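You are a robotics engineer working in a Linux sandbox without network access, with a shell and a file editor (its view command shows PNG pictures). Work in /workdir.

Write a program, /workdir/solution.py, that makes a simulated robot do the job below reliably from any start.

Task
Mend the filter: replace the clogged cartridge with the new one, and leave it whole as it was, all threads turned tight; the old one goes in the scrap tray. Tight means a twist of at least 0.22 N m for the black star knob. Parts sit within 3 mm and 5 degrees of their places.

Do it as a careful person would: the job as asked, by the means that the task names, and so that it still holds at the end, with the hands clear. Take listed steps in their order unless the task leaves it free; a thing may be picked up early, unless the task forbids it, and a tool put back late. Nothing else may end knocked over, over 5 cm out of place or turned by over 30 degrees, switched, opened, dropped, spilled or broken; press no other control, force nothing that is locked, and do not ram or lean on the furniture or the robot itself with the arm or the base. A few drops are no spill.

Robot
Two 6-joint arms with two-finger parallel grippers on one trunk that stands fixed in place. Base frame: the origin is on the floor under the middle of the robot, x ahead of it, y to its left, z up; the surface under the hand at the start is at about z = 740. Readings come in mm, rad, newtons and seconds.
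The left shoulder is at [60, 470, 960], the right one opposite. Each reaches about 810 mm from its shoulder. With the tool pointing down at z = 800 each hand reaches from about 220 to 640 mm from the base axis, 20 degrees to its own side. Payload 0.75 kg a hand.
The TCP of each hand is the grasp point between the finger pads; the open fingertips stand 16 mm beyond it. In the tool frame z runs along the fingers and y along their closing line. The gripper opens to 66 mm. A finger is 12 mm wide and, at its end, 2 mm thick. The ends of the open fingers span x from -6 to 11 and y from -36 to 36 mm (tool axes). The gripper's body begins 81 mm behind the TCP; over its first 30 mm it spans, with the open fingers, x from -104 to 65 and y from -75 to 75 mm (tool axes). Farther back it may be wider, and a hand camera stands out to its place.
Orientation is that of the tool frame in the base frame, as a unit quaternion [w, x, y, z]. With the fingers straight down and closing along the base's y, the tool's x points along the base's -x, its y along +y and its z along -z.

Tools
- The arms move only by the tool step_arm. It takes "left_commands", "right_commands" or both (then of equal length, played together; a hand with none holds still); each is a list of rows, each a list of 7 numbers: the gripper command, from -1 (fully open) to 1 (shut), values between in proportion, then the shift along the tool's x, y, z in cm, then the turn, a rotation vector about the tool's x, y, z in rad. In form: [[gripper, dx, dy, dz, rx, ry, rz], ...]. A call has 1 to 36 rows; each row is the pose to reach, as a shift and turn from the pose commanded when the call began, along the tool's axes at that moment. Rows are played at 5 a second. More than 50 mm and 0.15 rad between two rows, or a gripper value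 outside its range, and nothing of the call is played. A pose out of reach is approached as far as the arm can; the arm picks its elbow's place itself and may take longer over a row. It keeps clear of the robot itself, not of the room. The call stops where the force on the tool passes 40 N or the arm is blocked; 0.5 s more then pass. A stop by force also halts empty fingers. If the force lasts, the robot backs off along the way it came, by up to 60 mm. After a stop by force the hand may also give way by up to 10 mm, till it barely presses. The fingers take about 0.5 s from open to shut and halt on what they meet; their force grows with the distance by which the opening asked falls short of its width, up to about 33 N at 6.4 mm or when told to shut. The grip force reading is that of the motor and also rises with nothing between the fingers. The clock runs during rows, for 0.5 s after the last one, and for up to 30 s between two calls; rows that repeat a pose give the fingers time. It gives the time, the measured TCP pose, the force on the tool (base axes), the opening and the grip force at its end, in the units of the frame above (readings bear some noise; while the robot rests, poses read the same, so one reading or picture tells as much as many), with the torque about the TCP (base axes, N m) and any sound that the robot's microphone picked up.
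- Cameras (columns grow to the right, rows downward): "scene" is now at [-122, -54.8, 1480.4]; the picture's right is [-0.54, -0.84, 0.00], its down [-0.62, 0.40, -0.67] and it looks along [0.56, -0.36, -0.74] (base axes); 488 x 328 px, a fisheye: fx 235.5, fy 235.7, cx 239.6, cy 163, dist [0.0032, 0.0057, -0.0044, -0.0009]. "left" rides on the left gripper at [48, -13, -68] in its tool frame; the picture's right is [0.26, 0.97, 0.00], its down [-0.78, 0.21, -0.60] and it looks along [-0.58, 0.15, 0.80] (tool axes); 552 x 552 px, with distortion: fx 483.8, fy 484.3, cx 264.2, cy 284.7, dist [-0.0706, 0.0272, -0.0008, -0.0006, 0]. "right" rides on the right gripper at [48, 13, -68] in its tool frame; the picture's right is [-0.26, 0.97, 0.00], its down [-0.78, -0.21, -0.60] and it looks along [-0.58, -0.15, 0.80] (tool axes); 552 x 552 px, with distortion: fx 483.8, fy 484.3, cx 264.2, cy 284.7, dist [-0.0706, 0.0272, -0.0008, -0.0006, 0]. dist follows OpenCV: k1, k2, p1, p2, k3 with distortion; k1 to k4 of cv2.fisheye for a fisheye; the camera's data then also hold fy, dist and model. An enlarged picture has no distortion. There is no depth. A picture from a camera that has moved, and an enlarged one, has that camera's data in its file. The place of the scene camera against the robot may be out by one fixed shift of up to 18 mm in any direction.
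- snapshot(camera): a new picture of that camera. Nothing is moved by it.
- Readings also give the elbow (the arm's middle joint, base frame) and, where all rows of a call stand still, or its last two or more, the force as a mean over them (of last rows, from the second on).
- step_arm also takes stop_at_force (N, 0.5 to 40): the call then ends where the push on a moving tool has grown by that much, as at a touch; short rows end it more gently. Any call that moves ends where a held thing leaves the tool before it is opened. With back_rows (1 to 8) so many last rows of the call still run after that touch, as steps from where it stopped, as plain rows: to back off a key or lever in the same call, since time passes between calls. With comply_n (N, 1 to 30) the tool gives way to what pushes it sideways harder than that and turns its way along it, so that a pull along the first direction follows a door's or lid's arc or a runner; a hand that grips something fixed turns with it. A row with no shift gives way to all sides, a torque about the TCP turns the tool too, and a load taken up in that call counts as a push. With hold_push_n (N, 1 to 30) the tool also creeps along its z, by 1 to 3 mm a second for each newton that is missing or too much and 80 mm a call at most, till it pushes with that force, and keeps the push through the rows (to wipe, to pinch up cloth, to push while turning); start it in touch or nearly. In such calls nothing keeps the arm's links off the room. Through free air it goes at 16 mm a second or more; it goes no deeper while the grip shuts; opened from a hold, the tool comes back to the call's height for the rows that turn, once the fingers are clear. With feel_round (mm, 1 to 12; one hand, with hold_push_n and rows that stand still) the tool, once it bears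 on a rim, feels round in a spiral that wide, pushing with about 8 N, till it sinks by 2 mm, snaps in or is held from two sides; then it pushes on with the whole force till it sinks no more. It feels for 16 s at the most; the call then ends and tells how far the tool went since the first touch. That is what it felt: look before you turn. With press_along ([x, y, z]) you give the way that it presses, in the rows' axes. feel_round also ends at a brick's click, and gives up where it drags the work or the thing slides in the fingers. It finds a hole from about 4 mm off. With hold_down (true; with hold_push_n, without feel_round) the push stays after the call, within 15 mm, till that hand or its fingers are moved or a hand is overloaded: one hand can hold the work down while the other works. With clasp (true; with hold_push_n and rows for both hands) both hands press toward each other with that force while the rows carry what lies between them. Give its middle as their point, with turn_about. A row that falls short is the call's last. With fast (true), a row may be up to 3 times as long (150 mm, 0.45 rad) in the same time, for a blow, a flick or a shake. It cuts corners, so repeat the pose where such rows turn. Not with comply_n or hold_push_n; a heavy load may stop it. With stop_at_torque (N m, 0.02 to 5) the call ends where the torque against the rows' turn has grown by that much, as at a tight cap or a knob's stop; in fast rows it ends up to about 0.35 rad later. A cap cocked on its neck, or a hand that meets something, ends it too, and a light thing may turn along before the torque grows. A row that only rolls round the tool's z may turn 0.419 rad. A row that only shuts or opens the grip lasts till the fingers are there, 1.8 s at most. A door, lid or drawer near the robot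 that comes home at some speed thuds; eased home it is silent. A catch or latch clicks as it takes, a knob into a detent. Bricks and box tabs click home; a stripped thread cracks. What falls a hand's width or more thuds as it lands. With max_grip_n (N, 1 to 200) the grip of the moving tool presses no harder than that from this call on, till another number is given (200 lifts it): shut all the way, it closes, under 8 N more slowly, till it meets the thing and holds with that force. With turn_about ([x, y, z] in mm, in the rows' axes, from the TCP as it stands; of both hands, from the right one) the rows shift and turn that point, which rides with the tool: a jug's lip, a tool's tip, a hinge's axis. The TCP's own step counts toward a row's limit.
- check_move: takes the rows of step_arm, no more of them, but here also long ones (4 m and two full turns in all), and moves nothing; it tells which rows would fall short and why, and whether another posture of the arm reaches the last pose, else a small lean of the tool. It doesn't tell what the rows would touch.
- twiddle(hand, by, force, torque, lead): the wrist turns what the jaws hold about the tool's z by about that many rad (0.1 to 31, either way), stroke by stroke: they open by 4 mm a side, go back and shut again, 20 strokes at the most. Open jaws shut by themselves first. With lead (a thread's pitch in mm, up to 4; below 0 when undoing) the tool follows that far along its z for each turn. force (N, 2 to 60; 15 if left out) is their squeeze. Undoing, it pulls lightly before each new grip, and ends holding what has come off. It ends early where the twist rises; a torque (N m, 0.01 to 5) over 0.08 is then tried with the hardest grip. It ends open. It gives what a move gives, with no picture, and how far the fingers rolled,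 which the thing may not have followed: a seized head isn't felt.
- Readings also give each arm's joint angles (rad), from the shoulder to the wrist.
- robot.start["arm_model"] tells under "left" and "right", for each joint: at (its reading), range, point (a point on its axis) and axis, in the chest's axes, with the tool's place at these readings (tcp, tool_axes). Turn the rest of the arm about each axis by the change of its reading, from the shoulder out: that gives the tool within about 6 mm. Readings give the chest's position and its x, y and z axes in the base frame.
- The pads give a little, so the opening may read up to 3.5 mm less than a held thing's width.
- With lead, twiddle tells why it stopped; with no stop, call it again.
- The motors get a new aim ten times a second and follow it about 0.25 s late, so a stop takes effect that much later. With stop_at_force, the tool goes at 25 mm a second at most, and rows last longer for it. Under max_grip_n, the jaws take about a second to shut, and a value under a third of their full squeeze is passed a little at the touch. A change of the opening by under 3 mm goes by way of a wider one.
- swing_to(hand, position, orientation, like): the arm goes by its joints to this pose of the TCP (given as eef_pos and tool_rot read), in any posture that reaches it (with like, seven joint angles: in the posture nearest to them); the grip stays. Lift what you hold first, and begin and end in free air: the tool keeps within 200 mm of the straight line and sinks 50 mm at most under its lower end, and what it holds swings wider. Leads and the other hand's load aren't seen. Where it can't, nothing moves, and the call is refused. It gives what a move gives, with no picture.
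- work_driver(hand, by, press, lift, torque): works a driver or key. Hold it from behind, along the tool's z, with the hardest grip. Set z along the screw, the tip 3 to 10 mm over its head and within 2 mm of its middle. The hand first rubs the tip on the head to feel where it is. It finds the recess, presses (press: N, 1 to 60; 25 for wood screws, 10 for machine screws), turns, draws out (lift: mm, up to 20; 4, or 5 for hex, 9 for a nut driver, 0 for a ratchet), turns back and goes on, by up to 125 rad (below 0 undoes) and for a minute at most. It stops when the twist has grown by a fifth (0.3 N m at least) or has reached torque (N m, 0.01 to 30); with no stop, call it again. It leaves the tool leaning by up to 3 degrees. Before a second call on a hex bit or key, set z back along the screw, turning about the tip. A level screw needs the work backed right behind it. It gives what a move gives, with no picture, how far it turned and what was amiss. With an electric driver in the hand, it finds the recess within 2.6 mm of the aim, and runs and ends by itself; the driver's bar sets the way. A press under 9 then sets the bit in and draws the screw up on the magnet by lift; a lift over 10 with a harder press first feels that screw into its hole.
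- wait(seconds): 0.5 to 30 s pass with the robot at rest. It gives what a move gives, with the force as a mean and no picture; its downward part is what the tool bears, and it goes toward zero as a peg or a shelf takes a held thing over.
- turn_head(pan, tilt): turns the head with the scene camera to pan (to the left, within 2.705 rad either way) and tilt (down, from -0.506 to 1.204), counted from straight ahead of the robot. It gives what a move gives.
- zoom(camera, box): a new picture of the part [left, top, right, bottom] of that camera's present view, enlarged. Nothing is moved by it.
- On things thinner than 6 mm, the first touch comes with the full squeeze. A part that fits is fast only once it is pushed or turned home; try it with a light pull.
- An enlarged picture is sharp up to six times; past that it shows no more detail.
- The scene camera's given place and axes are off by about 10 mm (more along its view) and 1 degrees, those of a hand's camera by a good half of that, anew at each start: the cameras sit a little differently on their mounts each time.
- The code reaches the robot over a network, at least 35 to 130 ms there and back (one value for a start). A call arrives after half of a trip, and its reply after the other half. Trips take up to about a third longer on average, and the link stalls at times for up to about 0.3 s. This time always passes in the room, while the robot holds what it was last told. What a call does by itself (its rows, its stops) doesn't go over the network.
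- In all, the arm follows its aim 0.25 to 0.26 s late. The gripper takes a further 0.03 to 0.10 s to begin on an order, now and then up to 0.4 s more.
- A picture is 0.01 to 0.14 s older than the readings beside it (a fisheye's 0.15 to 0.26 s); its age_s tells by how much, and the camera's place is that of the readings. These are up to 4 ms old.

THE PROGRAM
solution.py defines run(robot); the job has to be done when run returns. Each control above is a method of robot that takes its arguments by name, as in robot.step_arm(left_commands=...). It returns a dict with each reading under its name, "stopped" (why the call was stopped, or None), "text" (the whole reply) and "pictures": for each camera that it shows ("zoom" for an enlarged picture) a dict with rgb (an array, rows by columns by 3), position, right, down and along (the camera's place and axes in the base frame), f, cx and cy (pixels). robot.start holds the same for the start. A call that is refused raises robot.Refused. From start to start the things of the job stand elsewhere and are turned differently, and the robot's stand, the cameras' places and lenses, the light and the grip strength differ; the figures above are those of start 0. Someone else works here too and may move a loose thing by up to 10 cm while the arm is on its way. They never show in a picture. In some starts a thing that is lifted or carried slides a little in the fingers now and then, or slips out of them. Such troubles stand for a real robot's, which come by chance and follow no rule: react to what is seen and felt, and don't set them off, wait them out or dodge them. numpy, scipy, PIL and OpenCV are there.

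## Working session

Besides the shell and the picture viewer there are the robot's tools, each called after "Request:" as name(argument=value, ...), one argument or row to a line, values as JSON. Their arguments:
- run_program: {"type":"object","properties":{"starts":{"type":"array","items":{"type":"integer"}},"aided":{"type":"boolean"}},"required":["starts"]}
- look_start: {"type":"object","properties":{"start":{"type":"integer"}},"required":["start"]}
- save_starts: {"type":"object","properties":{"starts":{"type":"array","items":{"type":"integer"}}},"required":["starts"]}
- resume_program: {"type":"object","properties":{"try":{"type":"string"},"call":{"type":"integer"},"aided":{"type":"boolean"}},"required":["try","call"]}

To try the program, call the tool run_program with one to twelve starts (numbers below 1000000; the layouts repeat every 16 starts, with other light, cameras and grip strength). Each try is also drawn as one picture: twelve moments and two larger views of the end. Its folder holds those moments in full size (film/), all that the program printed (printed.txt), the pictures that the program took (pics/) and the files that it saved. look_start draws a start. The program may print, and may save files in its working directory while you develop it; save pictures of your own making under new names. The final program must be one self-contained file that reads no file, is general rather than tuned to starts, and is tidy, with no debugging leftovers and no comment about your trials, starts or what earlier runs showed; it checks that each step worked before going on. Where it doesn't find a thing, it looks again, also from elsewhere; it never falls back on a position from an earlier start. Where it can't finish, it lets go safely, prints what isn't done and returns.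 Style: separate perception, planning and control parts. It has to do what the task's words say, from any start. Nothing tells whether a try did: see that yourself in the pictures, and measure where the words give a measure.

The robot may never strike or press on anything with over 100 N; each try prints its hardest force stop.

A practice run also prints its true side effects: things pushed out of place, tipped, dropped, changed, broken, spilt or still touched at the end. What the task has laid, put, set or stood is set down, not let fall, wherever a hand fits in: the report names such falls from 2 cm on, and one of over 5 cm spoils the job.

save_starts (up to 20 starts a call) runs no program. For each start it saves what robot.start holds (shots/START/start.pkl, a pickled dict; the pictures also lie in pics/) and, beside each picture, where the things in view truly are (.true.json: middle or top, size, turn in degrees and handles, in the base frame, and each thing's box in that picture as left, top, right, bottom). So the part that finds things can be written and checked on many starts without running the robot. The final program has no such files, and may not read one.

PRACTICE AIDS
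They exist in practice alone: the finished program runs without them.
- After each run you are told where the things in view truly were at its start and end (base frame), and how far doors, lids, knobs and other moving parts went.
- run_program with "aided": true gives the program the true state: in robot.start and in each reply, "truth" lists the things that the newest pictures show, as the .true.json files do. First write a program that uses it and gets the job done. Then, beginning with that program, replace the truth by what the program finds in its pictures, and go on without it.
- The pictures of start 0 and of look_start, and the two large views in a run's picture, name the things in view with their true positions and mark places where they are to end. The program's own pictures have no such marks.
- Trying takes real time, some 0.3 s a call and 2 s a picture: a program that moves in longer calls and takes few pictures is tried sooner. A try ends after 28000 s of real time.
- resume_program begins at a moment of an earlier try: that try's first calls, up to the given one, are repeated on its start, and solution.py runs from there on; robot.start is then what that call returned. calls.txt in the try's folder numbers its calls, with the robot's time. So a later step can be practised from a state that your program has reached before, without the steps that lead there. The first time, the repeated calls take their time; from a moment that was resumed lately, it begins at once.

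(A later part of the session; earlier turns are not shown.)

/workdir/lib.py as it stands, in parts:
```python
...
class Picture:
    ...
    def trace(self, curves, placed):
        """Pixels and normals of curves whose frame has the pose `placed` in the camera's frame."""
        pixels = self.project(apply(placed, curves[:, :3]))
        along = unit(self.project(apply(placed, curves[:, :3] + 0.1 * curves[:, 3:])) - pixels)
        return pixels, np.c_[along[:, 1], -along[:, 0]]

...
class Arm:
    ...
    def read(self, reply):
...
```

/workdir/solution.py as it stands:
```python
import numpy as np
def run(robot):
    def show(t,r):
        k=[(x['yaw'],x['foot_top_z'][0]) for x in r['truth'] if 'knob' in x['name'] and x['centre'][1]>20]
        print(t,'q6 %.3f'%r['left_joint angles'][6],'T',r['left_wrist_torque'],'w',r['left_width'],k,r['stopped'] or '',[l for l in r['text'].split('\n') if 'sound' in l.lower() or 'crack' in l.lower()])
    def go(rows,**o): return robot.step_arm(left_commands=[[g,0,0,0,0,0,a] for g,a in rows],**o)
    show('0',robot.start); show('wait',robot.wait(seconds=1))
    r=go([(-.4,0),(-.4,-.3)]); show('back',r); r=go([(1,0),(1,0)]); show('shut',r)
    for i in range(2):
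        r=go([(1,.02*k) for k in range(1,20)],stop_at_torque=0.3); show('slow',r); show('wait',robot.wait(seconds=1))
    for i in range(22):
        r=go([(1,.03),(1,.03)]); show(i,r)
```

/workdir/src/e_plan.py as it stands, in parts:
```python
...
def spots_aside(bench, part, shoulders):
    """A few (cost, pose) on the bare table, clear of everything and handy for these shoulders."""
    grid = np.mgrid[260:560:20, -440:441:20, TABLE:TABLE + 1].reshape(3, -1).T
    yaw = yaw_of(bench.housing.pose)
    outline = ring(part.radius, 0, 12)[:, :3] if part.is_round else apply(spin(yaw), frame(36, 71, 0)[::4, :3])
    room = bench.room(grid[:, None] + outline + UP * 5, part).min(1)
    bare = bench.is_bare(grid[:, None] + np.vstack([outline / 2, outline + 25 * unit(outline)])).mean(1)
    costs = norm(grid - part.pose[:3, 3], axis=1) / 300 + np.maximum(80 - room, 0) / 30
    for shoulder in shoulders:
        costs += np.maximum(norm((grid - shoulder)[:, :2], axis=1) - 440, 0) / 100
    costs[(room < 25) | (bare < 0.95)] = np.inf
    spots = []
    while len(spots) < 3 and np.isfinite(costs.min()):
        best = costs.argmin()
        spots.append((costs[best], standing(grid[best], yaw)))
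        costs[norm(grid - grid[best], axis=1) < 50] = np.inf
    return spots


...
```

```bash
s=s.replace('''    def set_opening(''','''    def settle(self, goal, tolerance, **options):
        """Move to the goal, and again until the hand lies within the tolerance of it."""
        aim = goal
        for attempt in range(4):
            self.move(aim, **options)
            miss = gap(goal, self.pose)[:3]
            if self.stopped or norm(miss * [1, 1, 0.5]) <= tolerance:
                break
            if attempt:
                aim = pose(0.6 * miss) @ aim

    def strokes(self, middle, count, way, pitch_of_thread, opening, **options):
        """Turn what stands under the hand: shut, turn, open, turn back. way is 1 for clockwise.

        middle is the hand's pose halfway through a stroke; it begins and ends at a stroke's start.
        """
        climb = -way * pitch_of_thread * STROKE / (2 * np.pi)
        if abs(pitch_of(middle)) < DEG:
            cycle = [(0, 0, 0), (0.5, 0, 0), (1, 0, 0), (1, 0, 0), (1, 1, opening), (0.5, 1, opening), (0, 1, opening)]
            rows = [(self.command @ shift(z=-climb * (stroke + done)) @ spin(way * STROKE * part), width)
                    for stroke in range(count) for part, done, width in cycle]
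            for first in range(0, len(rows), 35):
                self.send(rows[first:first + 35], **options)
                if self.stopped:
                    break
            return
        sweep = [0, 0, *np.linspace(0, 1, 7), 1]
        cycle = [(part, part, 0) for part in sweep] + [(1 - part, 1, opening) for part in sweep]
        path, angles = [], self.angles
        for stroke in range(count):
            for part, done, _ in cycle:
                hand = nudged(middle, np.array([0, 0, climb * (stroke + done), 0, 0, way * STROKE * (0.5 - part)]))
                angles = self.angles_for(hand, angles)
                path.append(angles)
        self.send(self.rows_along(path[0], path, [width for _, _, width in cycle] * count), **options)

    def twist_on(self, angle):
        """Turn the command clockwise about the upright through the TCP; gives the twist that is felt."""
        upright = self.pose[2, :3]
        self.send([(self.command @ pose(rotation=turn(-upright * angle)), self.opening)] * 2)
        return self.torque[2]

    def set_opening(''')
a=s.index('    def locate(')
s=s[:a]+'''    def locate(self, picture, landmark, others=(), loose=np.zeros((6, 6))):
        """Correct the hand's pose by a landmark in its picture; loose is the doubt of the landmark's pose.

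        Gives the landmark's pose as the corrected hand sees it, or None if it was not seen well.
        """
        to_mark = adjoint(inv(landmark.pose) @ pose(self.pose[:3, 3]))
        doubt = to_mark @ self.field.doubt(self.angles) @ to_mark.T
        _, fit = sight(picture, landmark.shape, landmark.pose, 2 * doubt + loose, others)
        if fit.share < 0.55 or fit.count < 50 or fit.surprise > 25:
            return None
        noise = inv(to_mark.T @ fit.information @ to_mark + inv(spread(30, 30, 30, 10, 10, 10)))
        noise += inv(to_mark) @ loose @ inv(to_mark).T
        self.field.observe(self.angles, gap(landmark.pose @ inv(self.mount @ fit.placed), self.reading), noise)
        picture.camera = self.pose @ self.mount
        return picture.camera @ fit.placed

    def see_grip(self, picture):
        """Measure how the held part lies in the fingers; it may have slid or swung."""
        to_part = adjoint(inv(self.grip))
        snug, slid = (search(picture, self.held.shape, inv(self.mount) @ self.grip, to_part @ doubt @ to_part.T)
                      for doubt in (spread(1.5, 0.8, 1.5, 0.6, 0.8, 1.5), spread(4, 1, 5, 1, 7, 2)))
        fit = slid if slid.merit() > snug.merit() + 0.1 else snug
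        if fit.merit() > 0.4:
            self.grip = self.mount @ fit.placed
        self.held.pose = self.pose @ self.grip
        return fit.merit() > 0.4


class Head:
    """The scene camera, turned to the table; correction removes the error of its given pose."""

    def __init__(self, robot):
        self.robot = robot
        robot.turn_head(pan=0.0, tilt=0.93)
        self.wide = Picture(robot.snapshot(camera="scene")["pictures"]["scene"])
        self.correction = np.eye(4)

    def view(self, place=(420, 0, TABLE), half=480.0):
        """An enlarged picture of the table round the place."""
        corners = np.array(place) + np.array([(x, y, 0) for x in (-0.4, 0.4) for y in (-1, 1)]) * half
        pixels = self.wide.pixels_of(apply(inv(self.correction), corners))
        low, high = np.maximum(pixels.min(0), 0), np.minimum(pixels.max(0), self.wide.size - 1)
        box = [int(edge) for edge in (*low, *high)]
        picture = Picture(self.robot.zoom(camera="scene", box=box)["pictures"]["zoom"])
        picture.camera = self.correction @ picture.camera
        return picture

'''
open('src/f_arm.py','w').write(s)
E
cat > src/g_job.py <<'E'

# =====================================================================================
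# Control: the job
# =====================================================================================

THREAD_PITCH = 1.25
FINAL_TWIST = 0.45       # N m as read; the joint's friction takes about 0.05 of it
ATTEMPTS = 6


class Lost(Exception):
    """A thing is not where it was thought to be."""

    def __init__(self, thing, how):
        super().__init__(f"the {thing.name} {how}")
        self.thing = thing


class Job:
    def __init__(self, robot):
        self.robot = robot
        self.bench = Bench()
        self.arms = [Arm(robot, name) for name in SIDES]
        self.head = None
        self.busy = None          # the arm that is away from its rest

    # ---- getting about

    @staticmethod
    def rest_of(arm):
        return hand_pose((260, arm.side * 520, 1020), 0.0, pitch_of(arm.pose) if arm.held else 0.0)

    def check(self, arm):
        """After a move: is the part still held, and did the hand get through?"""
        part = arm.held
        if part and arm.width < 0.6 * part.width:
            arm.held = None
            raise Lost(part, "slipped out of the fingers")
        if arm.stopped:
            raise Trouble(f"the {arm.name} hand was {arm.stopped}")

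    def move(self, arm, *goals, **options):
        arm.move(*goals, **options)
        self.check(arm)

    def travel(self, arm, goal, opening=None):
        if self.busy is not arm:
            self.withdraw()
        self.busy = arm
        self.move(arm, *plan_route(self.bench, arm, goal), pace=40, opening=opening)

    def withdraw(self):
        if self.busy:
            self.travel(self.busy, self.rest_of(self.busy))
            self.busy = None

    # ---- looking

    def look(self, arm):
        """A picture from the hand. It also corrects the hand's pose, and that of a held part."""
        picture = arm.look()
        if arm.held:
            arm.see_grip(picture)
        landmark, itself = self.bench.landmark()
        arm.locate(picture, landmark, self.bench.things(*itself))
        if arm.held:
            arm.held.pose = arm.pose @ arm.grip
        return picture

    def spot(self, arm, part):
        """Look at a part that is not held and note where it is."""
        picture, others = self.look(arm), self.bench.things(part)
        fitted = self.bench.is_fitted(part)
        doubt = spread(part.doubt, part.doubt, 2.5 if fitted else 1.5, 0.8, 0.8, 0.1 if part.is_round else part.doubt)
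        if fitted:
            doubt = spread(0.8, 0.8, 2.5, 1, 1, 0.1 if part.is_round else 1)
        where, fit = sight(picture, part.shape, part.pose, doubt, others)
        if fit.merit() < 0.45:
            places = [] if fitted else strays(picture, part, others)[:3]
            found = (find_standing(picture, part, place, others) for place in places
                     if norm((place - part.pose[:3, 3])[:2]) < 130)
            where = next((where for where in found if where is not None), None)
            if where is None:
                raise Lost(part, "is not where it was")
        part.pose, part.doubt = standing(where[:2, 3], yaw_of(where), where[2, 3]), 2.5

    def take_overview(self):
        self.withdraw()
        self.bench.overview = self.head.view()
        self.bench.bare = table_mask(self.bench.overview)[0]
        return self.bench.overview

    def find(self, thing):
        """Search the table for a thing with the scene camera."""
        bench = self.bench
        for _ in range(3):
            overview = self.take_overview()
            tray = find_tray(overview)
            if tray is not None:
                bench.tray.pose = tray
            if thing is bench.tray:
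                if tray is not None:
                    return
                continue
            others = bench.things(thing)
            for place in strays(overview, thing, others)[:5]:
                where = find_standing(self.head.view(place, 130), thing, place, others)
                if where is not None:
                    thing.pose, thing.doubt = where, 8.0
                    return
        raise Trouble(f"the {thing.name} cannot be found")

    def survey(self):
        """Find the filter, the tray, the leaflet and the new cartridge, and calibrate both hands."""
        bench = self.bench
        for arm in self.arms:
            arm.swing(self.rest_of(arm))
        self.head = Head(self.robot)
        for place, half in (((420, 0, TABLE), 480), ((400, 0, TABLE), 300), ((420, 200, TABLE), 300),
                            ((420, -200, TABLE), 300)):
            seen = find_filter(self.head.view(place, half))
            if seen is not None:
                break
        else:
            raise Trouble("the filter cannot be found")
        self.place_filter(standing(seen[:2, 3], yaw_of(seen)), seen)
        self.survey_surroundings()
        for arm in self.arms:
            self.calibrate(arm, anchor=arm is self.arms[0])
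        self.survey_surroundings()
        self.find(bench.parts["new"])

    def place_filter(self, where, seen):
        """Note that the filter, which the scene camera shows at `seen`, truly stands at `where`."""
        bench = self.bench
        self.head.correction = where @ inv(seen) @ self.head.correction
        bench.housing.pose = where
        for key, part in bench.parts.items():
            if key != "new":
                part.pose = where @ shift(0, part.aside, KNOB_TIGHT if part.aside else part.seat)

    def survey_surroundings(self):
        bench = self.bench
        self.find(bench.tray)
        bench.leaflet.pose = find_leaflet(bench.overview, bench.things(bench.leaflet))

    def calibrate(self, arm, anchor):
        """Find the camera's place on the hand, then the hand's true pose. The anchor also fixes the filter's place."""
        bench = self.bench
        middle = bench.housing.pose[:3, 3]
        for ahead, aside in ((-20, 400), (-60, 330), (40, 440)):
            self.travel(arm, hand_pose(middle + (ahead, arm.side * aside, 185), 0.0, -15 * DEG))
            views = []
            for opening in (40, OPEN):
                arm.set_opening(opening)
                views.append((Picture(self.robot.snapshot(camera=arm.name)["pictures"][arm.name]), arm.width))
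            arm.mount, share = find_mount(views, NOMINAL_MOUNT[arm.name])
            if share > 0.6:
                break
        else:
            raise Trouble(f"the {arm.name} camera cannot make out its fingers")
        sightings = 0
        for ahead, aside, up, yaw in ((-60, 150, 220, 60), (0, 140, 185, 90), (-110, 110, 210, 40),
                                      (-20, 170, 230, 80), (-130, 60, 200, 25)):
            self.travel(arm, least_pitch(arm, middle + (ahead, arm.side * aside, up), -arm.side * yaw * DEG))
            landmark, itself = bench.landmark()
            loose = spread(20, 20, 0, 0, 0, 0) * (anchor and not sightings)
            seen = arm.locate(arm.look(), landmark, bench.things(*itself), loose)
            if seen is not None:
                if loose.any():
                    self.place_filter(standing(seen[:2, 3], yaw_of(landmark.pose)), landmark.pose)
                sightings += 1
                if sightings == 2:
                    return
        raise Trouble(f"the {arm.name} camera cannot make out the filter")

    # ---- taking and leaving parts

    def approach(self, part, hold):
        """Bring the open fingers round the part."""
        arm = hold.arm

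        def over(height):
            return hand_pose(part.pose[:3, 3] + UP * (part.grip + height), hold.facing, hold.pitch)

        for _ in range(3):
            self.travel(arm, over(HOVER), OPEN)
            self.spot(arm, part)
            if norm(gap(over(HOVER), arm.pose)[:2]) < 8:
                break
        self.move(arm, over(25), pace=10, opening=part.opening)
        self.move(arm, over(0), pace=7)
        self.centre_on(part, hold)

    def centre_on(self, part, hold):
        arm = hold.arm
        for _ in range(3):
            self.spot(arm, part)
            goal = hand_pose(part.pose[:3, 3] + UP * part.grip, hold.facing, hold.pitch)
            miss = norm(gap(goal, arm.pose)[:3])
            if miss > 7:
                raise Lost(part, "has been moved")
            if miss > 1.3:
                arm.settle(goal, 1.0, pace=4)
            if miss < 3:
                return

    def grasp(self, arm, part):
        arm.set_opening(0)
        if abs(arm.width - part.width) > 3.5:
            arm.set_opening(part.opening)
            raise Lost(part, "was not gripped")
        grip = inv(arm.pose) @ part.pose
        arm.held, arm.grip = part, shift(y=-apply(grip, UP * part.grip)[1]) @ grip

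    def draw_out(self, arm, part):
        """Lift straight up until the part is free of its guide."""
        rise = TABLE + part.entry + 6 - part.pose[2, 3] if self.bench.is_fitted(part) else 10
        self.move(arm, shift(z=rise) @ arm.pose, pace=6)

    def release(self, arm):
        part, arm.held = arm.held, None
        part.doubt = 3.0
        arm.set_opening(part.opening)
        self.move(arm, shift(z=25) @ arm.pose, pace=7)
        self.move(arm, shift(z=HOVER - 25) @ arm.pose, opening=OPEN)

    @staticmethod
    def hand_for(hold, offset):
        """The hand's pose at which the held part stands upright at this offset from its target."""
        arm = hold.arm
        yaw = yaw_of(hold.target)
        if arm.held.is_round:
            yaw = hold.last_facing - facing(inv(arm.grip))
        foot = hold.target[:3, 3] + offset
        return standing(foot, yaw, foot[2]) @ inv(arm.grip)

    def set_down(self, part, hold):
        arm, bench = hold.arm, self.bench
        into_tray = hold.target[2, 3] > TABLE + 1
        self.travel(arm, self.hand_for(hold, UP * (75 if into_tray else 30)))
        picture = self.look(arm)
        if into_tray:
            where, fit = sight(picture, TRAY, bench.tray.pose, spread(6, 6, 1.5, 0.7, 0.7, 2.5), bench.things(bench.tray))
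            if fit.merit() < 0.45:
                raise Lost(bench.tray, "is not where it was")
            bench.tray.pose = standing(where[:2, 3], yaw_of(where))
            hold.target = bench.tray.pose @ shift(z=TRAY_FLOOR)
        self.move(arm, self.hand_for(hold, UP * 25), self.hand_for(hold, UP * 8), pace=12)
        self.move(arm, self.hand_for(hold, UP * -1), pace=3, push=0.5)
        self.release(arm)
        part.pose = standing(part.pose[:2, 3], yaw_of(part.pose), hold.target[2, 3])
        self.spot(arm, part)

    def insert(self, part, hold):
        """Lower the part onto its guide; where it meets the guide's top instead, lift it and try beside."""
        arm = hold.arm
        depth = part.entry - part.seat

        def height():
            return part.pose[2, 3] - hold.target[2, 3]

        self.travel(arm, self.hand_for(hold, UP * (lift_over(self.bench, part, hold.target[:3, 3]) - 6)))
        self.look(arm)
        arm.settle(self.hand_for(hold, UP * (depth + 18)), 1.5, pace=8)
        self.check(arm)
        tries = [np.zeros(3)] * 2 + [0.8 * part.play * ring * heading(k * 2.4) for ring in (1, 1.7) for k in range(6)]
        for offset in tries:
            self.look(arm)
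            arm.settle(self.hand_for(hold, offset + UP * (depth + 4.5)), 0.35 * part.play, pace=5)
            self.check(arm)
            self.move(arm, self.hand_for(hold, offset + UP * (depth - 6)), pace=2, push=1.0)
            if height() < depth - 3.5:
                self.move(arm, self.hand_for(hold, UP * -1), pace=4, push=1.5)
                if height() < 2.5:
                    break
            self.move(arm, shift(z=depth + 12 - height()) @ arm.pose, pace=4)
        else:
            raise Trouble(f"the {part.name} does not go into its place")
        self.release(arm)
        part.pose = self.bench.seat_of(part) @ spin(0 if part.is_round else np.pi * round(yaw_of(inv(hold.target) @ part.pose) / np.pi))
        self.spot(arm, part)
        if abs(height()) > 3:
            raise Lost(part, "is not seated")

    def bring(self, part, destination):
        """Bring a part "aside", into the "tray" or into the "filter", whatever happens to it on the way."""
        bench = self.bench
        targets = {"aside": lambda arm: spots_aside(bench, part, [arm.shoulder]),
                   "between": lambda arm: spots_aside(bench, part, [each.shoulder for each in self.arms]),
                   "tray": lambda arm: [(0, bench.tray.pose @ shift(z=TRAY_FLOOR))],
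                   "filter": lambda arm: [(0, bench.seat_of(part))]}
        for _ in range(ATTEMPTS):
            try:
                leg = destination
                hold = plan_carry(bench, self.arms, part, targets[leg])
                if not np.isfinite(hold.cost):
                    leg = "between"
                    hold = plan_carry(bench, self.arms, part, targets[leg])
                if not np.isfinite(hold.cost):
                    raise Trouble(f"no hand can get at the {part.name}")
                if hold.arm.held is not part:
                    self.approach(part, hold)
                    self.grasp(hold.arm, part)
                    self.draw_out(hold.arm, part)
                (self.insert if leg == "filter" else self.set_down)(part, hold)
                if leg == destination:
                    return
            except Lost as lost:
                print(f"Looking again: {lost}.")
                self.find(lost.thing)
        raise Trouble(f"the {part.name} keeps getting away")

    # ---- knobs

    def turning_hold(self, knob):
        hold = plan_turning(self.bench, self.arms, knob)
        if not np.isfinite(hold.cost):
            raise Trouble(f"no hand can turn the {knob.name}")
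        self.approach(knob, hold)
        return hold

    def to_stroke_start(self, knob, hold, way):
        """Centre the open fingers on the knob, turned back for a stroke; gives the pose halfway through it."""
        grasp = self.bench.seat_of(knob)[:3, 3] * [1, 1, 0] + UP * (knob.pose[2, 3] + knob.grip)
        hold.arm.settle(hand_pose(grasp, hold.facing + way * STROKE / 2, hold.pitch), 1.3, pace=5)
        self.check(hold.arm)
        return hand_pose(grasp, hold.facing, hold.pitch)

    def turn_knob(self, knob, hold, count, way, **options):
        """Make so many strokes and look how high the knob then stands; tells whether its twist stopped them."""
        arm = hold.arm
        arm.strokes(self.to_stroke_start(knob, hold, way), count, way, THREAD_PITCH, knob.opening - 4, **options)
        stopped = bool(arm.stopped)
        if stopped:
            arm.set_opening(knob.opening - 4)
        knob.pose[2, 3] = np.clip(arm.pose[2, 3] - knob.grip, TABLE + KNOB_TIGHT, TABLE + knob.seat)
        self.spot(arm, knob)
        return stopped

    def unscrew(self, knob):
        """Undo the knob and lift it off its stud."""
        hold = self.turning_hold(knob)
        arm = hold.arm
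        per_stroke = THREAD_PITCH * STROKE / (2 * np.pi)
        for _ in range(10):
            strokes = int((TABLE + knob.seat - knob.pose[2, 3]) / per_stroke) + 6
            self.turn_knob(knob, hold, int(np.clip(strokes, 5, 15)), -1)
            if strokes > 15 or knob.pose[2, 3] < TABLE + knob.seat - 0.8:
                continue
            self.move(arm, hand_pose(knob.pose[:3, 3] + UP * knob.grip, hold.facing, hold.pitch), pace=5)
            self.grasp(arm, knob)
            start = arm.pose
            self.move(arm, shift(z=6) @ start, pace=2, push=-1.0)
            if arm.pose[2, 3] - start[2, 3] > 4:
                self.move(arm, shift(z=20) @ start, pace=4)
                return
            self.move(arm, start, pace=3)
            arm.held = None
            arm.set_opening(knob.opening)
        raise Trouble(f"the {knob.name} does not come off")

    def tighten(self, knob, hold):
        """Turn in small steps until the twist is felt; gives the twist that was reached."""
        arm = hold.arm
        self.to_stroke_start(knob, hold, 1)
        arm.set_opening(0)
        felt = 0.0
        for _ in range(int(STROKE / 0.04)):
            felt = max(felt, arm.twist_on(0.04))
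            if felt >= FINAL_TWIST:
                break
        arm.set_opening(knob.opening - 4)
        return felt

    def screw(self, knob):
        """Turn a knob that sits on its stud down until it is tight."""
        hold = self.turning_hold(knob)
        for _ in range(12):
            stopped = self.turn_knob(knob, hold, 15, 1, stop_at_torque=0.2)
            if stopped and knob.pose[2, 3] < TABLE + KNOB_TIGHT + 1.2 and self.tighten(knob, hold) >= FINAL_TWIST:
                self.move(hold.arm, hand_pose(hold.arm.pose[:3, 3], hold.facing, hold.pitch), pace=5)
                self.move(hold.arm, shift(z=HOVER) @ hold.arm.pose, pace=8)
                return
        raise Trouble(f"the {knob.name} does not get tight")

    # ---- the whole job

    def take_off(self, knob):
        try:
            self.unscrew(knob)
        except Lost as lost:
            print(f"Looking again: {lost}.")
            self.find(knob)
            return
        self.bring(knob, "aside")

    def steps(self):
        parts = self.bench.parts
        knobs = [parts["left knob"], parts["right knob"]]
        inner = [parts["hood"], parts["spring"], parts["plate"]]
        return [("look over the table", self.survey, ()),
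                *((f"take off the {knob.name}", self.take_off, (knob,)) for knob in knobs),
                *((f"take out the {part.name}", self.bring, (part, "aside")) for part in inner),
                ("put the clogged cartridge in the scrap tray", self.bring, (parts["old"], "tray")),
                *((f"fit the {part.name}", self.bring, (part, "filter")) for part in [parts["new"], *inner[::-1]]),
                *(step for knob in knobs[::-1] for step in ((f"fit the {knob.name}", self.bring, (knob, "filter")),
                                                            (f"tighten the {knob.name}", self.screw, (knob,)))),
                ("clear the hands", self.withdraw, ())]

    def let_go(self):
        """Set down what is held and take the hands away, as far as that can be done."""
        for arm in self.arms:
            try:
                if arm.held:
                    self.bring(arm.held, "aside")
                if self.busy is arm:
                    arm.set_opening(max(arm.opening, arm.width + 10 if arm.width < 56 else OPEN))
                    self.withdraw()
            except (Trouble, Lost, self.robot.Refused) as trouble:
                print(f"The {arm.name} hand stays where it is: {trouble}.")


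def run(robot):
    job = Job(robot)
    steps = job.steps()
    for index, (_, step, arguments) in enumerate(steps):
        try:
            step(*arguments)
        except (Trouble, Lost, robot.Refused) as trouble:
            print(f"Stopped: {trouble}.")
            job.let_go()
            print("Not done: " + "; ".join(name for name, _, _ in steps[index:]) + ".")
            return
    print("The filter is mended, and the clogged cartridge is in the scrap tray.")
E
cat > dbg.py <<'E'

import pickle, time, traceback
np.set_printoptions(precision=1,suppress=True,linewidth=200)
DD=np.r_[1,1,1,57.3,57.3,57.3]
def overlay(pic,items,name,k=1):
    im=cv2.resize((255*(pic.rgb[:,:,::-1]/255.)**0.7).astype(np.uint8),None,fx=k,fy=k,interpolation=cv2.INTER_CUBIC)
    for shape,where in items:
        others=[(s,inv(pic.camera)@w) for s,w in items if w is not where]
        if len(shape.curves):
          for u in visible_edges(pic,shape,inv(pic.camera)@where,others)[1]: cv2.circle(im,tuple(np.round(((u+.5)*k-.5)*16).astype(int)),14,(0,255,255),-1,cv2.LINE_AA,4)
    cv2.imwrite(name if name.endswith('jpg') else name+'.png',im)
def unkeep(f):
    d=pickle.load(open(f,'rb')); p=Picture.__new__(Picture); p.__dict__.update(d); p._nearness=None
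    p.tones=cv2.GaussianBlur(np.sqrt(p.rgb.astype(np.float32)/255+0.004),(0,0),0.8); return p
E
cat > trace.py <<'E'

# ---- tracing (development only)
class Spy:
    """counts calls, remembers the truth"""
    def __init__(s,r,n=0): s.r=r; s.start=r.start; s.Refused=r.Refused; s.n=n; s.truth={}; s.clock=0; s.last=[]
    def __getattr__(s,name):
        f=getattr(s.r,name)
        def g(**k):
            try: out=f(**k)
            finally: s.n+=1
            s.clock=out.get('clock',s.clock)
            if 'truth' in out: s.last=out['truth']
            if out.get('stopped'): L('   STOP',out['stopped'][:110])
            for l in out.get('text','').split('\n'):
                if any(w in l.lower() for w in('sound','thud','crack','click')): L('   HEARD',l[:150])
            return out
        return g
def L(*a): print('%4d %4.0f'%(SPY.n,SPY.clock),*a)
TN={'clogged cartridge':'clogged cartridge','new cartridge':'cartridge','pressure plate':'pressure plate','spring':'filter spring','hood':'filter hood','left knob':'black star knob','right knob':'black star knob','scrap tray':'scrap tray'}
def terr(part):
    """estimate minus truth (frame offset removed by the filter's first place)"""
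    c=[t for t in SPY.last if t['name']==TN.get(part.name) and 'centre' in t]
    if not c or part.pose is None: return ''
    m=apply(part.pose,UP*getattr(part,'height',30)/2)-OFF; t=min(c,key=lambda t:norm(m-t['centre']))
    return 'err %s tilt %s'%(m-t['centre'],t['tilt'])
OFF=np.zeros(3); JOB=None; FITS=[]
def wrapm(cls,name,after=None,before=None):
    f=getattr(cls,name)
    def g(self,*a,**k):
        if before: before(self,*a,**k)
        r=f(self,*a,**k)
        if after: after(r,self,*a,**k)
        return r
    setattr(cls,name,g)
_search=search
def search(*a,**k):
    f=_search(*a,**k); FITS.append(f); return f
def fs(): 
    s=' '.join('%.2f/%d/%.0f'%(f.share,f.count,f.surprise) for f in FITS[-5:]); FITS.clear(); return s
def save_pic(p,arm=None):
    d={a:b for a,b in p.__dict__.items() if a not in('tones','_nearness','rgb','covered')}
    d['things']=[(t.name,t.pose) for t in JOB.bench.things()]; d['truth']=SPY.last; d['png']=cv2.imencode('.jpg',p.rgb,[1,97])[1]; d['off']=OFF
    if arm: d.update(mount=arm.mount,width=arm.width,hand=arm.pose,held=arm.held and arm.held.name)
    pickle.dump(d,open('p%04d.pkl'%SPY.n,'wb'))
def _look(r,arm): global PIC,P0; PIC=r; P0=arm.pose
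wrapm(Arm,'look',_look)
def _loc(r,arm,p,*a,**k):
    save_pic(p,arm)
    if r is not None or arm.held: L('   loc',fs(),gap(arm.pose,P0)*DD if r is not None else '-')
wrapm(Arm,'locate',_loc)
def _sg0(arm,p): global G0; G0=arm.grip
wrapm(Arm,'see_grip',lambda r,arm,p:L('   grip',fs(),adjoint(G0)@untwist(inv(G0)@arm.grip)*DD,'w',arm.width,terr(arm.held)),_sg0)
wrapm(Job,'spot',lambda r,j,arm,part:L('   spot',part.name,fs(),part.pose[:3,3]-[0,0,TABLE],'hand',(arm.pose[:3,3]-part.pose[:3,3]-UP*part.grip),terr(part)))
wrapm(Head,'view',lambda r,h,*a:save_pic(r))
wrapm(Job,'find',lambda r,j,t:L('  found',t.name,fs(),t.pose[:3,3],terr(t)))
wrapm(Job,'grasp',lambda r,j,arm,p:L('  grasped',arm.width))
wrapm(Job,'tighten',lambda r,j,k,h:L('  twist',r,[(t['yaw'],t['foot_top_z'][0]) for t in SPY.last if 'knob' in t['name']]))
def hs(h): return '%s cost %.1f pitch %.0f facing %.0f'%(h.arm.name,h.cost,h.pitch/DEG,h.facing/DEG)+('' if h.target is None else ' -> %s %.0f'%(h.target[:3,3],h.last_facing/DEG))
wrapm(Job,'approach',None,lambda j,p,h:L('  approach',p.name,hs(h)))
wrapm(Job,'set_down',None,lambda j,p,h:L('  set down',hs(h)))
def _mv(r,j,arm,*g,**k):
    if k.get('push'): L('   push',k['push'],'miss',gap(arm.pose,g[-1])[:3],'F',arm.force,arm.held and terr(arm.held))
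wrapm(Job,'move',_mv)
def _st(r,arm,goal,tol,**k):
    if arm.held or norm(gap(arm.pose,goal)[:3])>2.5: L('   settle',gap(arm.pose,goal)[:3],arm.held and terr(arm.held))
wrapm(Arm,'settle',_st)
def _pf(r,j,where,seen):
    global OFF
    t=[t for t in SPY.start.get('truth',[]) if t['name']=='filter hood']
    if t: OFF=(where[:3,3]-t[0]['centre'])*[1,1,0]
    L('  filter',where[:3,3],'yaw %.1f'%(yaw_of(where)/DEG),'off',OFF)
wrapm(Job,'place_filter',_pf)
_fm=find_mount
def find_mount(v,n):
    m,s=_fm(v,n); L('  mount %.2f'%s,untwist(inv(n)@m)*DD); return m,s
class Pk(pickle.Pickler):
    def persistent_id(s,o):
        if o is SPY: return 'robot'
        for n in 'HOUSING HOOD KNOB SPRING PLATE CARTRIDGE TRAY LEAFLET ROBOT_PLATE'.split():
            if o is globals()[n]: return n
    def reducer_override(s,o):
        if type(o).__name__ in('Job','Bench','Arm','Head','Thing','Part','Kinematics','ErrorField','Picture') and not isinstance(o,type):
            d=dict(o.__dict__); d.pop('reply',None)
            if 'tones' in d: d['tones']=d['_nearness']=None; d['covered']=d['covered'][:1,:1]; d['rgb']=None
            if d.get('bare') is not None: d['bare']=np.packbits(d['bare'])
            return getattr,(__import__('types').SimpleNamespace(x=__import__('types').SimpleNamespace(_c=type(o).__name__)),'x'),d
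        return NotImplemented
def revive(o,memo):
    if type(o).__name__=='SimpleNamespace':
        if id(o) not in memo:
            c=globals()[o._c]; n=memo[id(o)]=c.__new__(c)
            n.__dict__.update({k:revive(v,memo) for k,v in o.__dict__.items() if k!='_c'})
            if o._c=='Picture': n.covered=np.zeros(n.size[::-1],bool)
            if o._c=='Bench' and n.bare is not None: n.bare=np.unpackbits(n.bare)[:n.overview.size.prod()].reshape(n.overview.size[::-1])>0
        return memo[id(o)]
    if isinstance(o,list): return [revive(v,memo) for v in o]
    if isinstance(o,dict): return {k:revive(v,memo) for k,v in o.items()}
    return o
class Up(pickle.Unpickler):
    def persistent_load(s,i): return SPY if i=='robot' else globals()[i]
STOP_AT=99
def run(robot):
    global SPY,JOB,OFF
    SPY=Spy(robot); first=0
    if 'ST' in globals():
        import io,zlib
        first,SPY.n,OFF,JOB=Up(io.BytesIO(zlib.decompress(ST))).load(); JOB=revive(JOB,{})
        fresh=filter_parts()
        for k,p in JOB.bench.parts.items(): p.__dict__.update({a:b for a,b in fresh[k].__dict__.items() if a not in('pose','doubt') and (a in('grip','width','opening','play','entry','seat') or a not in p.__dict__)})
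        if 'patch' in globals(): patch(JOB)
    else: JOB=Job(SPY)
    steps=JOB.steps()
    for i,(name,step,args) in list(enumerate(steps))[first:STOP_AT]:
        Pk(open('st%02d_%d.st'%(i,SPY.n),'wb')).dump((i,SPY.n,OFF,JOB)); L('STEP',i,name)
        try: step(*args)
        except Exception as e:
            L('FAILED',i,name,repr(e),fs()); print(''.join(traceback.format_exc().splitlines(True)[-7:])) if not isinstance(e,(Trouble,Lost)) else 0; return
    L('DONE')
E
cat > b.sh <<'E'
#!/bin/bash
# src + debug + trace + optional extra text -> solution.py ; $2 = state file for resuming
cd /workdir; (cat src/*.py dbg.py trace.py; echo "$1"; [ -n "$2" ] && python -c "import zlib;print('ST=',repr(zlib.compress(open('$2','rb').read())))") > solution.py; python -m py_compile solution.py
E
rm r.sh; ./lib.sh; cat > t5.py <<'E'
from lib import *
import json
class FA:
    held=None
    def __init__(s,n): s.name=n; s.side=SIDES[n]; s.shoulder=np.array([60,470*s.side,960.])
arms=[FA(n) for n in SIDES]
def hs(h): return 'NONE' if not np.isfinite(h.cost) else '%s %.1f p%.0f f%.0f'%(h.arm.name[0],h.cost,h.pitch/DEG,h.facing/DEG)+('' if h.target is None else '>(%d,%d)%.0f'%(*h.target[:2,3],h.last_facing/DEG))
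for s in (0,1,3,4,6,8,10,11,12,13,14,15):
    t0=time.time(); p=unkeep('runs/018_start%d/z.pkl'%s); T={t['name']:t for t in json.load(open('shots/%d/pics/000_scene.true.json'%s))['things'] if 'centre' in t}
    w=find_filter(p); F=standing(T['filter hood']['centre']); p.camera=F@inv(w)@p.camera
    b=Bench(); b.housing.pose=F; b.overview=p; b.bare=table_mask(p)[0]; b.tray.pose=find_tray(p)
    for k,q in b.parts.items(): q.pose=F@shift(0,q.aside,78 if q.aside else q.seat)
    b.parts['new'].pose=standing(T['cartridge']['centre']); b.leaflet.pose=find_leaflet(p,b.things()); out=[]
    for k in('left knob','right knob'): out.append('T:'+hs(plan_turning(b,arms,b.parts[k])))
    for k in('left knob','right knob','hood','spring','plate','old'):
        q=b.parts[k]; h=plan_carry(b,arms,q,(lambda a:spots_aside(b,q,[a.shoulder])) if k!='old' else lambda a:[(0,b.tray.pose@shift(z=4))]); out.append(k[0]+':'+hs(h)); q.pose=h.target
    for k in('new','plate','spring','hood'):
        q=b.parts[k]; h=plan_carry(b,arms,q,lambda a:[(0,b.seat_of(q))]); out.append(k[0]+':'+hs(h).split('>')[0]+'>%.0f'%(h.last_facing/DEG)); q.pose=h.target
    print(s,F[:2,3],' | '.join(out),'%.0fs'%(time.time()-t0))
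E
python t5.py
```

```text
0 [365. -80.] T:l 3.4 p5 f-90 | T:r 1.6 p0 f90 | l:l 3.3 p5 f-75>(300,100)-60 | r:r 2.5 p0 f75>(420,-360)15 | h:r 1.9 p0 f7>(300,-420)7 | s:r 3.6 p0 f52>(460,-260)60 | p:r 2.5 p0 f52>(500,-440)7 | o:l 2.5 p20 f-60>(443,170)-38 | n:r 1.0 p0 f38>52 | p:r 1.0 p0 f7>52 | s:r 2.6 p0 f60>52 | h:r 0.2 p0 f7>7 8s
1 [315.  70.] T:l 1.6 p0 f-90 | T:r 1.6 p0 f90 | l:l 3.9 p0 f-75>(260,220)-142 | r:r 2.6 p0 f75>(400,-200)38 | h:r 3.2 p20 f15>(320,-360)15 | s:l 4.4 p0 f-60>(260,320)-82 | p:r 3.4 p10 f68>(460,-320)22 | o:l 1.0 p0 f-60>(392,321)-22 | n:r 2.1 p10 f52>68 | p:r 2.0 p10 f22>68 | s:l 2.6 p0 f-82>-60 | h:r 1.7 p20 f15>15 8s
3 [415.  70.] T:l 1.7 p0 f-90 | T:r 3.8 p15 f75 | l:l 2.3 p0 f-75>(300,240)-45 | r:r 3.5 p10 f68>(300,-100)68 | h:l 1.6 p0 f-7>(320,420)-7 | s:l 3.5 p0 f-45>(280,100)-68 | p:l 2.8 p0 f-45>(380,220)-30 | o:l 1.1 p0 f-45>(493,320)-22 | n:r 2.8 p25 f38>60 | p:l 1.0 p0 f-30>-45 | s:l 2.6 p0 f-68>-45 | h:l 0.4 p0 f-7>-7 6s
4 [465. -80.] T:l 4.8 p25 f-68 | T:r 1.7 p0 f90 | l:l 4.3 p20 f-52>(320,120)-52 | r:r 2.3 p0 f75>(440,-280)30 | h:r 2.0 p5 f7>(320,-400)7 | s:r 4.0 p0 f45>(460,-400)7 | p:r 2.5 p0 f45>(300,-40)60 | o:l 3.2 p40 f-52>(542,169)-30 | n:r 1.4 p0 f45>45 | p:r 1.3 p0 f60>45 | s:r 2.9 p0 f7>45 | h:r 0.8 p5 f7>7 6s
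6 [415. -30.] T:l 1.9 p0 f-90 | T:r 1.6 p0 f90 | l:l 2.6 p0 f-75>(300,140)-52 | r:r 2.3 p0 f75>(420,-240)30 | h:r 2.1 p5 f7>(320,-380)7 | s:r 4.1 p0 f52>(280,-80)98 | p:r 2.6 p0 f52>(460,-360)15 | o:l 2.3 p15 f-52>(492,219)-30 | n:r 1.5 p0 f45>52 | p:r 1.4 p0 f15>52 | s:r 2.9 p0 f68>52 | h:r 0.9 p5 f7>7 7s
8 [415.  70.] T:l 1.7 p0 f-90 | T:r 3.8 p15 f75 | l:l 2.3 p0 f-75>(300,240)-45 | r:r 3.5 p10 f68>(320,-120)52 | h:l 1.6 p0 f-7>(320,420)-7 | s:l 3.5 p0 f-45>(280,100)-68 | p:l 2.8 p0 f-45>(380,220)-30 | o:l 1.1 p0 f-45>(492,322)-22 | n:r 2.8 p25 f30>60 | p:l 1.0 p0 f-30>-45 | s:l 2.6 p0 f-68>-45 | h:l 0.4 p0 f-7>-7 7s
10 [365. -30.] T:l 1.6 p0 f-90 | T:r 1.6 p0 f90 | l:l 2.7 p0 f-75>(300,160)-52 | r:r 2.2 p0 f75>(360,-220)38 | h:r 1.7 p0 f7>(360,-400)7 | s:r 3.9 p0 f52>(500,-340)15 | p:r 2.7 p0 f52>(280,-180)75 | o:l 1.9 p10 f-60>(443,219)-30 | n:r 1.1 p0 f30>52 | p:r 1.0 p0 f75>52 | s:r 2.6 p0 f15>52 | h:r 0.4 p0 f7>7 8s
11 [315.  20.] T:l 1.6 p0 f-90 | T:r 1.5 p0 f90 | l:l 2.9 p0 f-75>(300,440)-7 | r:r 2.2 p0 f75>(360,-180)45 | h:r 2.0 p0 f7>(440,-340)7 | s:r 3.9 p0 f60>(300,-320)45 | p:l 2.6 p0 f-60>(420,440)-7 | o:l 1.0 p0 f-60>(393,271)-30 | n:r 1.4 p0 f7>60 | p:l 1.0 p0 f-7>-60 | s:r 2.7 p0 f45>60 | h:r 0.7 p0 f7>7 9s
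12 [365.  20.] T:l 1.6 p0 f-90 | T:r 1.6 p0 f90 | l:l 2.7 p0 f-75>(300,200)-45 | r:r 2.2 p0 f75>(360,-180)45 | h:r 2.5 p10 f15>(320,-360)15 | s:l 3.9 p0 f-52>(300,320)-45 | p:l 2.5 p0 f-52>(360,440)-7 | o:l 1.1 p0 f-52>(441,269)-30 | n:r 1.7 p5 f22>60 | p:l 1.1 p0 f-7>-52 | s:l 2.6 p0 f-45>-52 | h:r 1.2 p10 f15>15 8s
13 [465.  70.] T:l 1.7 p0 f-90 | T:r 4.6 p25 f75 | l:l 2.3 p0 f-75>(380,260)-30 | r:r 4.2 p20 f52>(400,-200)38 | h:l 2.2 p10 f-7>(360,440)-7 | s:l 3.7 p0 f-45>(300,100)-60 | p:l 2.8 p0 f-45>(280,220)-75 | o:l 1.6 p5 f-45>(542,321)-15 | n:l 2.6 p25 f-60>-45 | p:l 1.5 p0 f-75>-45 | s:l 3.0 p0 f-60>-45 | h:l 0.9 p10 f-7>-7 5s
14 [315.  20.] T:l 1.6 p0 f-90 | T:r 1.5 p0 f90 | l:l 2.9 p0 f-75>(300,440)-7 | r:r 2.3 p0 f75>(300,-160)52 | h:r 2.3 p0 f7>(320,-440)7 | s:r 3.9 p0 f60>(420,-160)15 | p:l 2.5 p0 f-60>(480,440)-7 | o:l 1.0 p0 f-60>(395,269)-30 | n:r 1.3 p0 f38>60 | p:l 1.0 p0 f-7>-60 | s:r 2.7 p0 f30>60 | h:r 0.7 p0 f7>7 9s
15 [315.  20.] T:l 1.6 p0 f-90 | T:r 1.5 p0 f90 | l:l 2.9 p0 f-75>(300,440)-7 | r:r 2.2 p0 f75>(320,-180)45 | h:r 2.0 p0 f7>(440,-300)7 | s:r 3.8 p0 f60>(300,-300)45 | p:l 2.5 p0 f-60>(480,440)-7 | o:l 1.0 p0 f-60>(394,269)-30 | n:l 2.2 p15 f-52>-60 | p:l 1.0 p0 f-7>-60 | s:r 2.7 p0 f45>60 | h:r 0.8 p0 f7>7 9s
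```

```bash
cd /workdir && sed -i 's|costs = norm(grid - part.pose\[:3, 3\], axis=1) / 300 + np.maximum(80 - room, 0) / 30|costs = norm(grid - part.pose[:3, 3], axis=1) / 140 + np.maximum(70 - room, 0) / 25|' src/e_plan.py
./b.sh "STOP_AT=2"
```

```text
(no output)
```

Request:
run_program(
  starts=[2,4],
  aided=true,
)

```text
start 2: the program ran to its end; ended at 205 s after 66 calls; force stops 0; side effects: none; picture: runs/022_start2/film.png
truly, at the start (base frame, mm): cartridge middle [370.0, -196.0, 782.0], turned -43.0 degrees; filter hood middle [315.0, 20.0, 853.0], turned -90.0 degrees; black star knob middle [315.0, 78.0, 830.0], turned -90.0 degrees; black star knob middle [315.0, -38.0, 830.0], turned -90.0 degrees; scrap top [395.0, 270.0, 744.0], turned -90.0 degrees; scrap tray middle [395.0, 270.0, 755.0], turned -90.0 degrees; leaflet middle [650.0, 29.0, 873.0], turned -96.0 degrees
truly, at the end (base frame, mm): cartridge middle [370.0, -196.0, 782.0], turned -43.0 degrees; filter hood middle [315.0, 20.0, 853.0], turned -90.0 degrees; black star knob middle [459.0, 97.0, 752.0], turned 97.0 degrees; black star knob middle [315.0, -38.0, 830.0], turned -90.0 degrees; scrap top [395.0, 270.0, 744.0], turned -90.0 degrees; leaflet middle [650.0, 29.0, 873.0], turned -96.0 degrees; scrap tray middle [395.0, 270.0, 755.0], turned -90.0 degrees
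   0    0 STEP 0 look over the table
   5    6   filter [320.2  23.6 740. ] yaw 0.2 off [ 5.2  3.6 -0. ]
   6    6   found scrap tray 0.97/382/11 [399.1 274.1 740. ] err [-1.2  0.5  0. ] tilt 0
  11   12   mount 1.00 [ 0.7 -0.6 -5.4  0.4  0.3 -0.2]
  13   16    loc 0.79/242/1 [ 3.1  6.4  1.3  2.  -0.7  0.9]
  13   16   filter [315.   24.1 740. ] yaw 0.2 off [ 0.   4.1 -0. ]
  15   20    loc 0.89/313/0 [-0.3 -0.8 -0.4  0.1  0.1 -0.1]
  21   31   mount 1.00 [ 5.3 -8.2  4.9  0.4 -0.4 -0.1]
  23   35    loc 0.84/305/0 [1.3 2.6 3.  0.  0.5 1.2]
  25   39    loc 0.89/290/1 [-0.6  0.2 -0.6  0.1 -0.1  0.1]
  27   44   found scrap tray  [395.2 274.6 740. ] err [0.1 0.5 0. ] tilt 0
  29   44   found new cartridge 0.95/133/0 [ 370.1 -192.3  740. ] err [ 0.1 -0.4  0.5] tilt 0
  29   44 STEP 1 take off the left knob
  29   44   approach left knob left cost 1.6 pitch 0 facing -90
  31   50    loc 0.87/248/1 [-0.9  0.2  0.1 -0.1  0.  -0. ]
  31   50    spot left knob 0.92/36/1 [314.7  82.5  79.3] hand [ 0.4 -0.7 43.1] err [-0.3  0.4  0.8] tilt 0
  34   54    loc 0.75/170/1 [ 0.4 -0.2 -0.2 -0.  -0.   0. ]
  34   54    spot left knob 0.81/36/1 [314.6  82.8  79.1] hand [ 0.7  0.3 -1.4] err [-0.4  0.7  0.6] tilt 0
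  40   92    loc 0.68/153/5 [-0.4 -0.   0.1 -0.1 -0.  -0.2]
  40   92    spot left knob 0.72/36/0 [314.8  82.5  80.9] hand [-0.1 -0.5  0.9] err [-0.3  0.4  0.4] tilt 0
  45  128    loc 0.74/151/0 [ 0.  0. -0. -0.  0. -0.]
  45  128    spot left knob 0.86/36/1 [314.8  82.3  83. ] hand [0.6 0.1 1.6] err [-0.3  0.2  0.5] tilt 0
  50  164    loc 0.73/152/1 [ 0.  0. -0.  0.  0. -0.]
  50  164    spot left knob 0.78/36/0 [314.7  82.2  85.2] hand [-0.2  0.1 -0.6] err [-0.4  0.1  0.7] tilt 0
  54  183    loc 0.74/152/2 [ 0.  0. -0.  0. -0. -0.]
  54  183    spot left knob 0.83/36/0 [314.7  82.3  85.8] hand [-0.1 -0.1  0.4] err [-0.3  0.2  0.3] tilt 0
  56  187   grasped 37.2
  57  189    push -1.0 miss [ 0.5 -0.8 -0.7] F [ 0.6 -0.7 -1.7] err [0.1 0.4 0.6] tilt 0
  58  192   set down left cost 3.2 pitch -0 facing -90 -> [460. 100. 740.] -60
  60  195    grip 0.81/36/0 0.92/36/0 [ 0.2  0.2  0.1  0.4 -1.3  0. ] w 37.2 err [-0.3 -0.3  0.4] tilt 0
  60  195    loc 0.00/0/0 -
  62  200    push 0.5 miss [-0.7  0.9  1.6] F [-2.1  1.4  0.3] err [0.3 0.8 0.1] tilt 1
  66  205    spot left knob 0.00/0/0 1.00/36/0 [458.9 101.2   0.6] hand [ 2.8 -2.3 46.2] err [-0.1  0.1  0.1] tilt 0
  66  205 DONE

start 4: the program ran to its end; ended at 352 s after 90 calls; force stops 0; side effects: none; picture: runs/022_start4/film.png
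truly, at the start (base frame, mm): cartridge middle [341.0, -156.0, 782.0], turned 16.0 degrees; filter hood middle [465.0, -80.0, 853.0], turned -90.0 degrees; black star knob middle [465.0, -22.0, 830.0], turned -90.0 degrees; black star knob middle [465.0, -138.0, 830.0], turned -90.0 degrees; scrap top [545.0, 170.0, 744.0], turned -90.0 degrees; scrap tray middle [545.0, 170.0, 755.0], turned -90.0 degrees
truly, at the end (base frame, mm): cartridge middle [341.0, -156.0, 782.0], turned 16.0 degrees; filter hood middle [465.0, -80.0, 853.0], turned -90.0 degrees; black star knob middle [324.0, 114.0, 752.0], turned 97.0 degrees; black star knob middle [465.0, -138.0, 830.0], turned -90.0 degrees; scrap tray middle [545.0, 170.0, 755.0], turned -90.0 degrees; leaflet middle [743.0, -48.0, 873.0], turned -94.0 degrees
6/5 [522.  180.2 740. ] 
  11   12   mount 1.00 [ 2.2  1.5 -4.8 -0.3 -0.1 -0.3]
  13   16    loc 0.80/322/1 [ 1.4  6.4  2.1  1.9 -1.3 -0.2]
  13   16   filter [464.9 -73.2 740. ] yaw 0.6 off [-0.1  6.8 -0. ]
  15   20    loc 0.85/300/3 [-1.   0.9 -1.  -0.3 -0.1  0.1]
  21   31   mount 1.00 [-0.3  1.7  6.3 -0.3 -0.2  0.4]
  23   34    loc 0.82/358/1 [-1.5 10.5  2.   3.3 -0.3 -2.9]
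  25   38    loc 0.91/291/1 [-0.3 -0.3 -0.3  0.  -0.2  0. ]
  27   43   found scrap tray  [539.4 177.6 740. ] 
  29   43   found new cartridge 0.84/133/3 [ 339.8 -151.4  740. ] err [-1.2 -2.1  0.5] tilt 0
  29   43 STEP 1 take off the left knob
  29   43   approach left knob left cost 4.7 pitch 25 facing -68
  31   49    loc 0.91/138/1 [-0.7 -0.9 -0.1 -0.1  0.  -0.2]
  31   49    spot left knob 0.92/36/1 [464.1 -14.9  78.6] hand [-0.3 -1.6 43.6] err [-0.9  0.3  0.1] tilt 0
  34   53    loc 0.75/114/3 [-0.1  0.1 -0.3 -0.1 -0.  -0. ]
  34   53    spot left knob 0.94/36/1 [464.  -14.5  78.3] hand [-1.6  0.9 -5.7] err [-1.   0.7 -0.2] tilt 0
  36   55    loc 0.78/116/1 [ 0.  -0.1 -0.1  0.   0.  -0. ]
  36   55    spot left knob 0.81/36/0 [463.9 -14.5  78.4] hand [ 1.  -0.2 -0.1] err [-1.   0.7 -0.1] tilt 0
  49  139    loc 0.79/95/3 [ 0.5 -0.2 -0.1  0.1  0.   0. ]
  49  139    spot left knob 0.83/36/0 [464.2 -14.3  80.9] hand [ 0.7 -1.4  0. ] err [-0.7  1.   0.4] tilt 0
  60  217    loc 0.78/102/3 [-0.1 -0.  -0.1  0.1  0.  -0. ]
  60  217    spot left knob 0.78/36/2 [464.3 -14.1  83.4] hand [-0.5 -1.  -3.5] err [-0.6  1.1  0.9] tilt 0
  72  298    loc 0.82/119/2 [ 0.  -0.1  0.1  0.   0.   0. ]
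  72  298    spot left knob 0.92/36/0 [464.2 -14.2  85.5] hand [-0.6 -1.1 -0.3] err [-0.7  1.1 -0. ] tilt 0
  78  331    loc 0.83/118/3 [-0.  -0.   0.1 -0.   0.  -0. ]
  78  331    spot left knob 0.92/36/0 [464.1 -14.2  85.9] hand [-0.1 -0.7 -0.4] err [-0.8  1.   0.4] tilt 0
  80  334   grasped 36.4
  81  337    push -1.0 miss [ 0.2 -0.6 -0.5] F [ 2.2 -1.8  0.3] err [-0.5  0.5 -0.1] tilt 0
  82  339   set down left cost 3.9 pitch 24 facing -68 -> [320. 120. 740.] -52
  84  343    grip 0.94/36/0 0.94/36/0 [-0.4 -0.1 -0.1 -0.1  0.3  0.2] w 36.4 err [-1.7 -0.8  0.1] tilt 0
  84  343    loc 0.70/288/3 [-1.  -0.4 -1.  -0.1 -0.1 -0.2]
  86  347    push 0.5 miss [1.3 0.2 0.6] F [-0.6 -0.7 -0.8] err [-2.6 -1.6 -0.9] tilt 0
  90  352    loc 0.74/361/1 [ 0.   0.1 -0.2 -0.  -0.  -0. ]
  90  352    spot left knob 0.92/36/0 [321.1 120.1  -0.6] hand [-0.8  0.2 40. ] err [-2.9 -0.6 -1.1] tilt 0
  90  352 DONE
```

```bash
cd /workdir && python - <<'E'
s=open('trace.py').read()
s=s.replace("def L(*a): print('%4d %4.0f'%(SPY.n,SPY.clock),*a)","""_print=print
def L(*a):
    with open('log.txt','a') as f: _print('%4d %4.0f'%(SPY.n,SPY.clock),*a,file=f)
    if a[0] in('FAILED','DONE','   HEARD','SAYS'): _print(SPY.n,*a)
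def print(*a): L('SAYS',*a)""")
open('trace.py','w').write(s)
E
./b.sh
```

```text
(no output)
```

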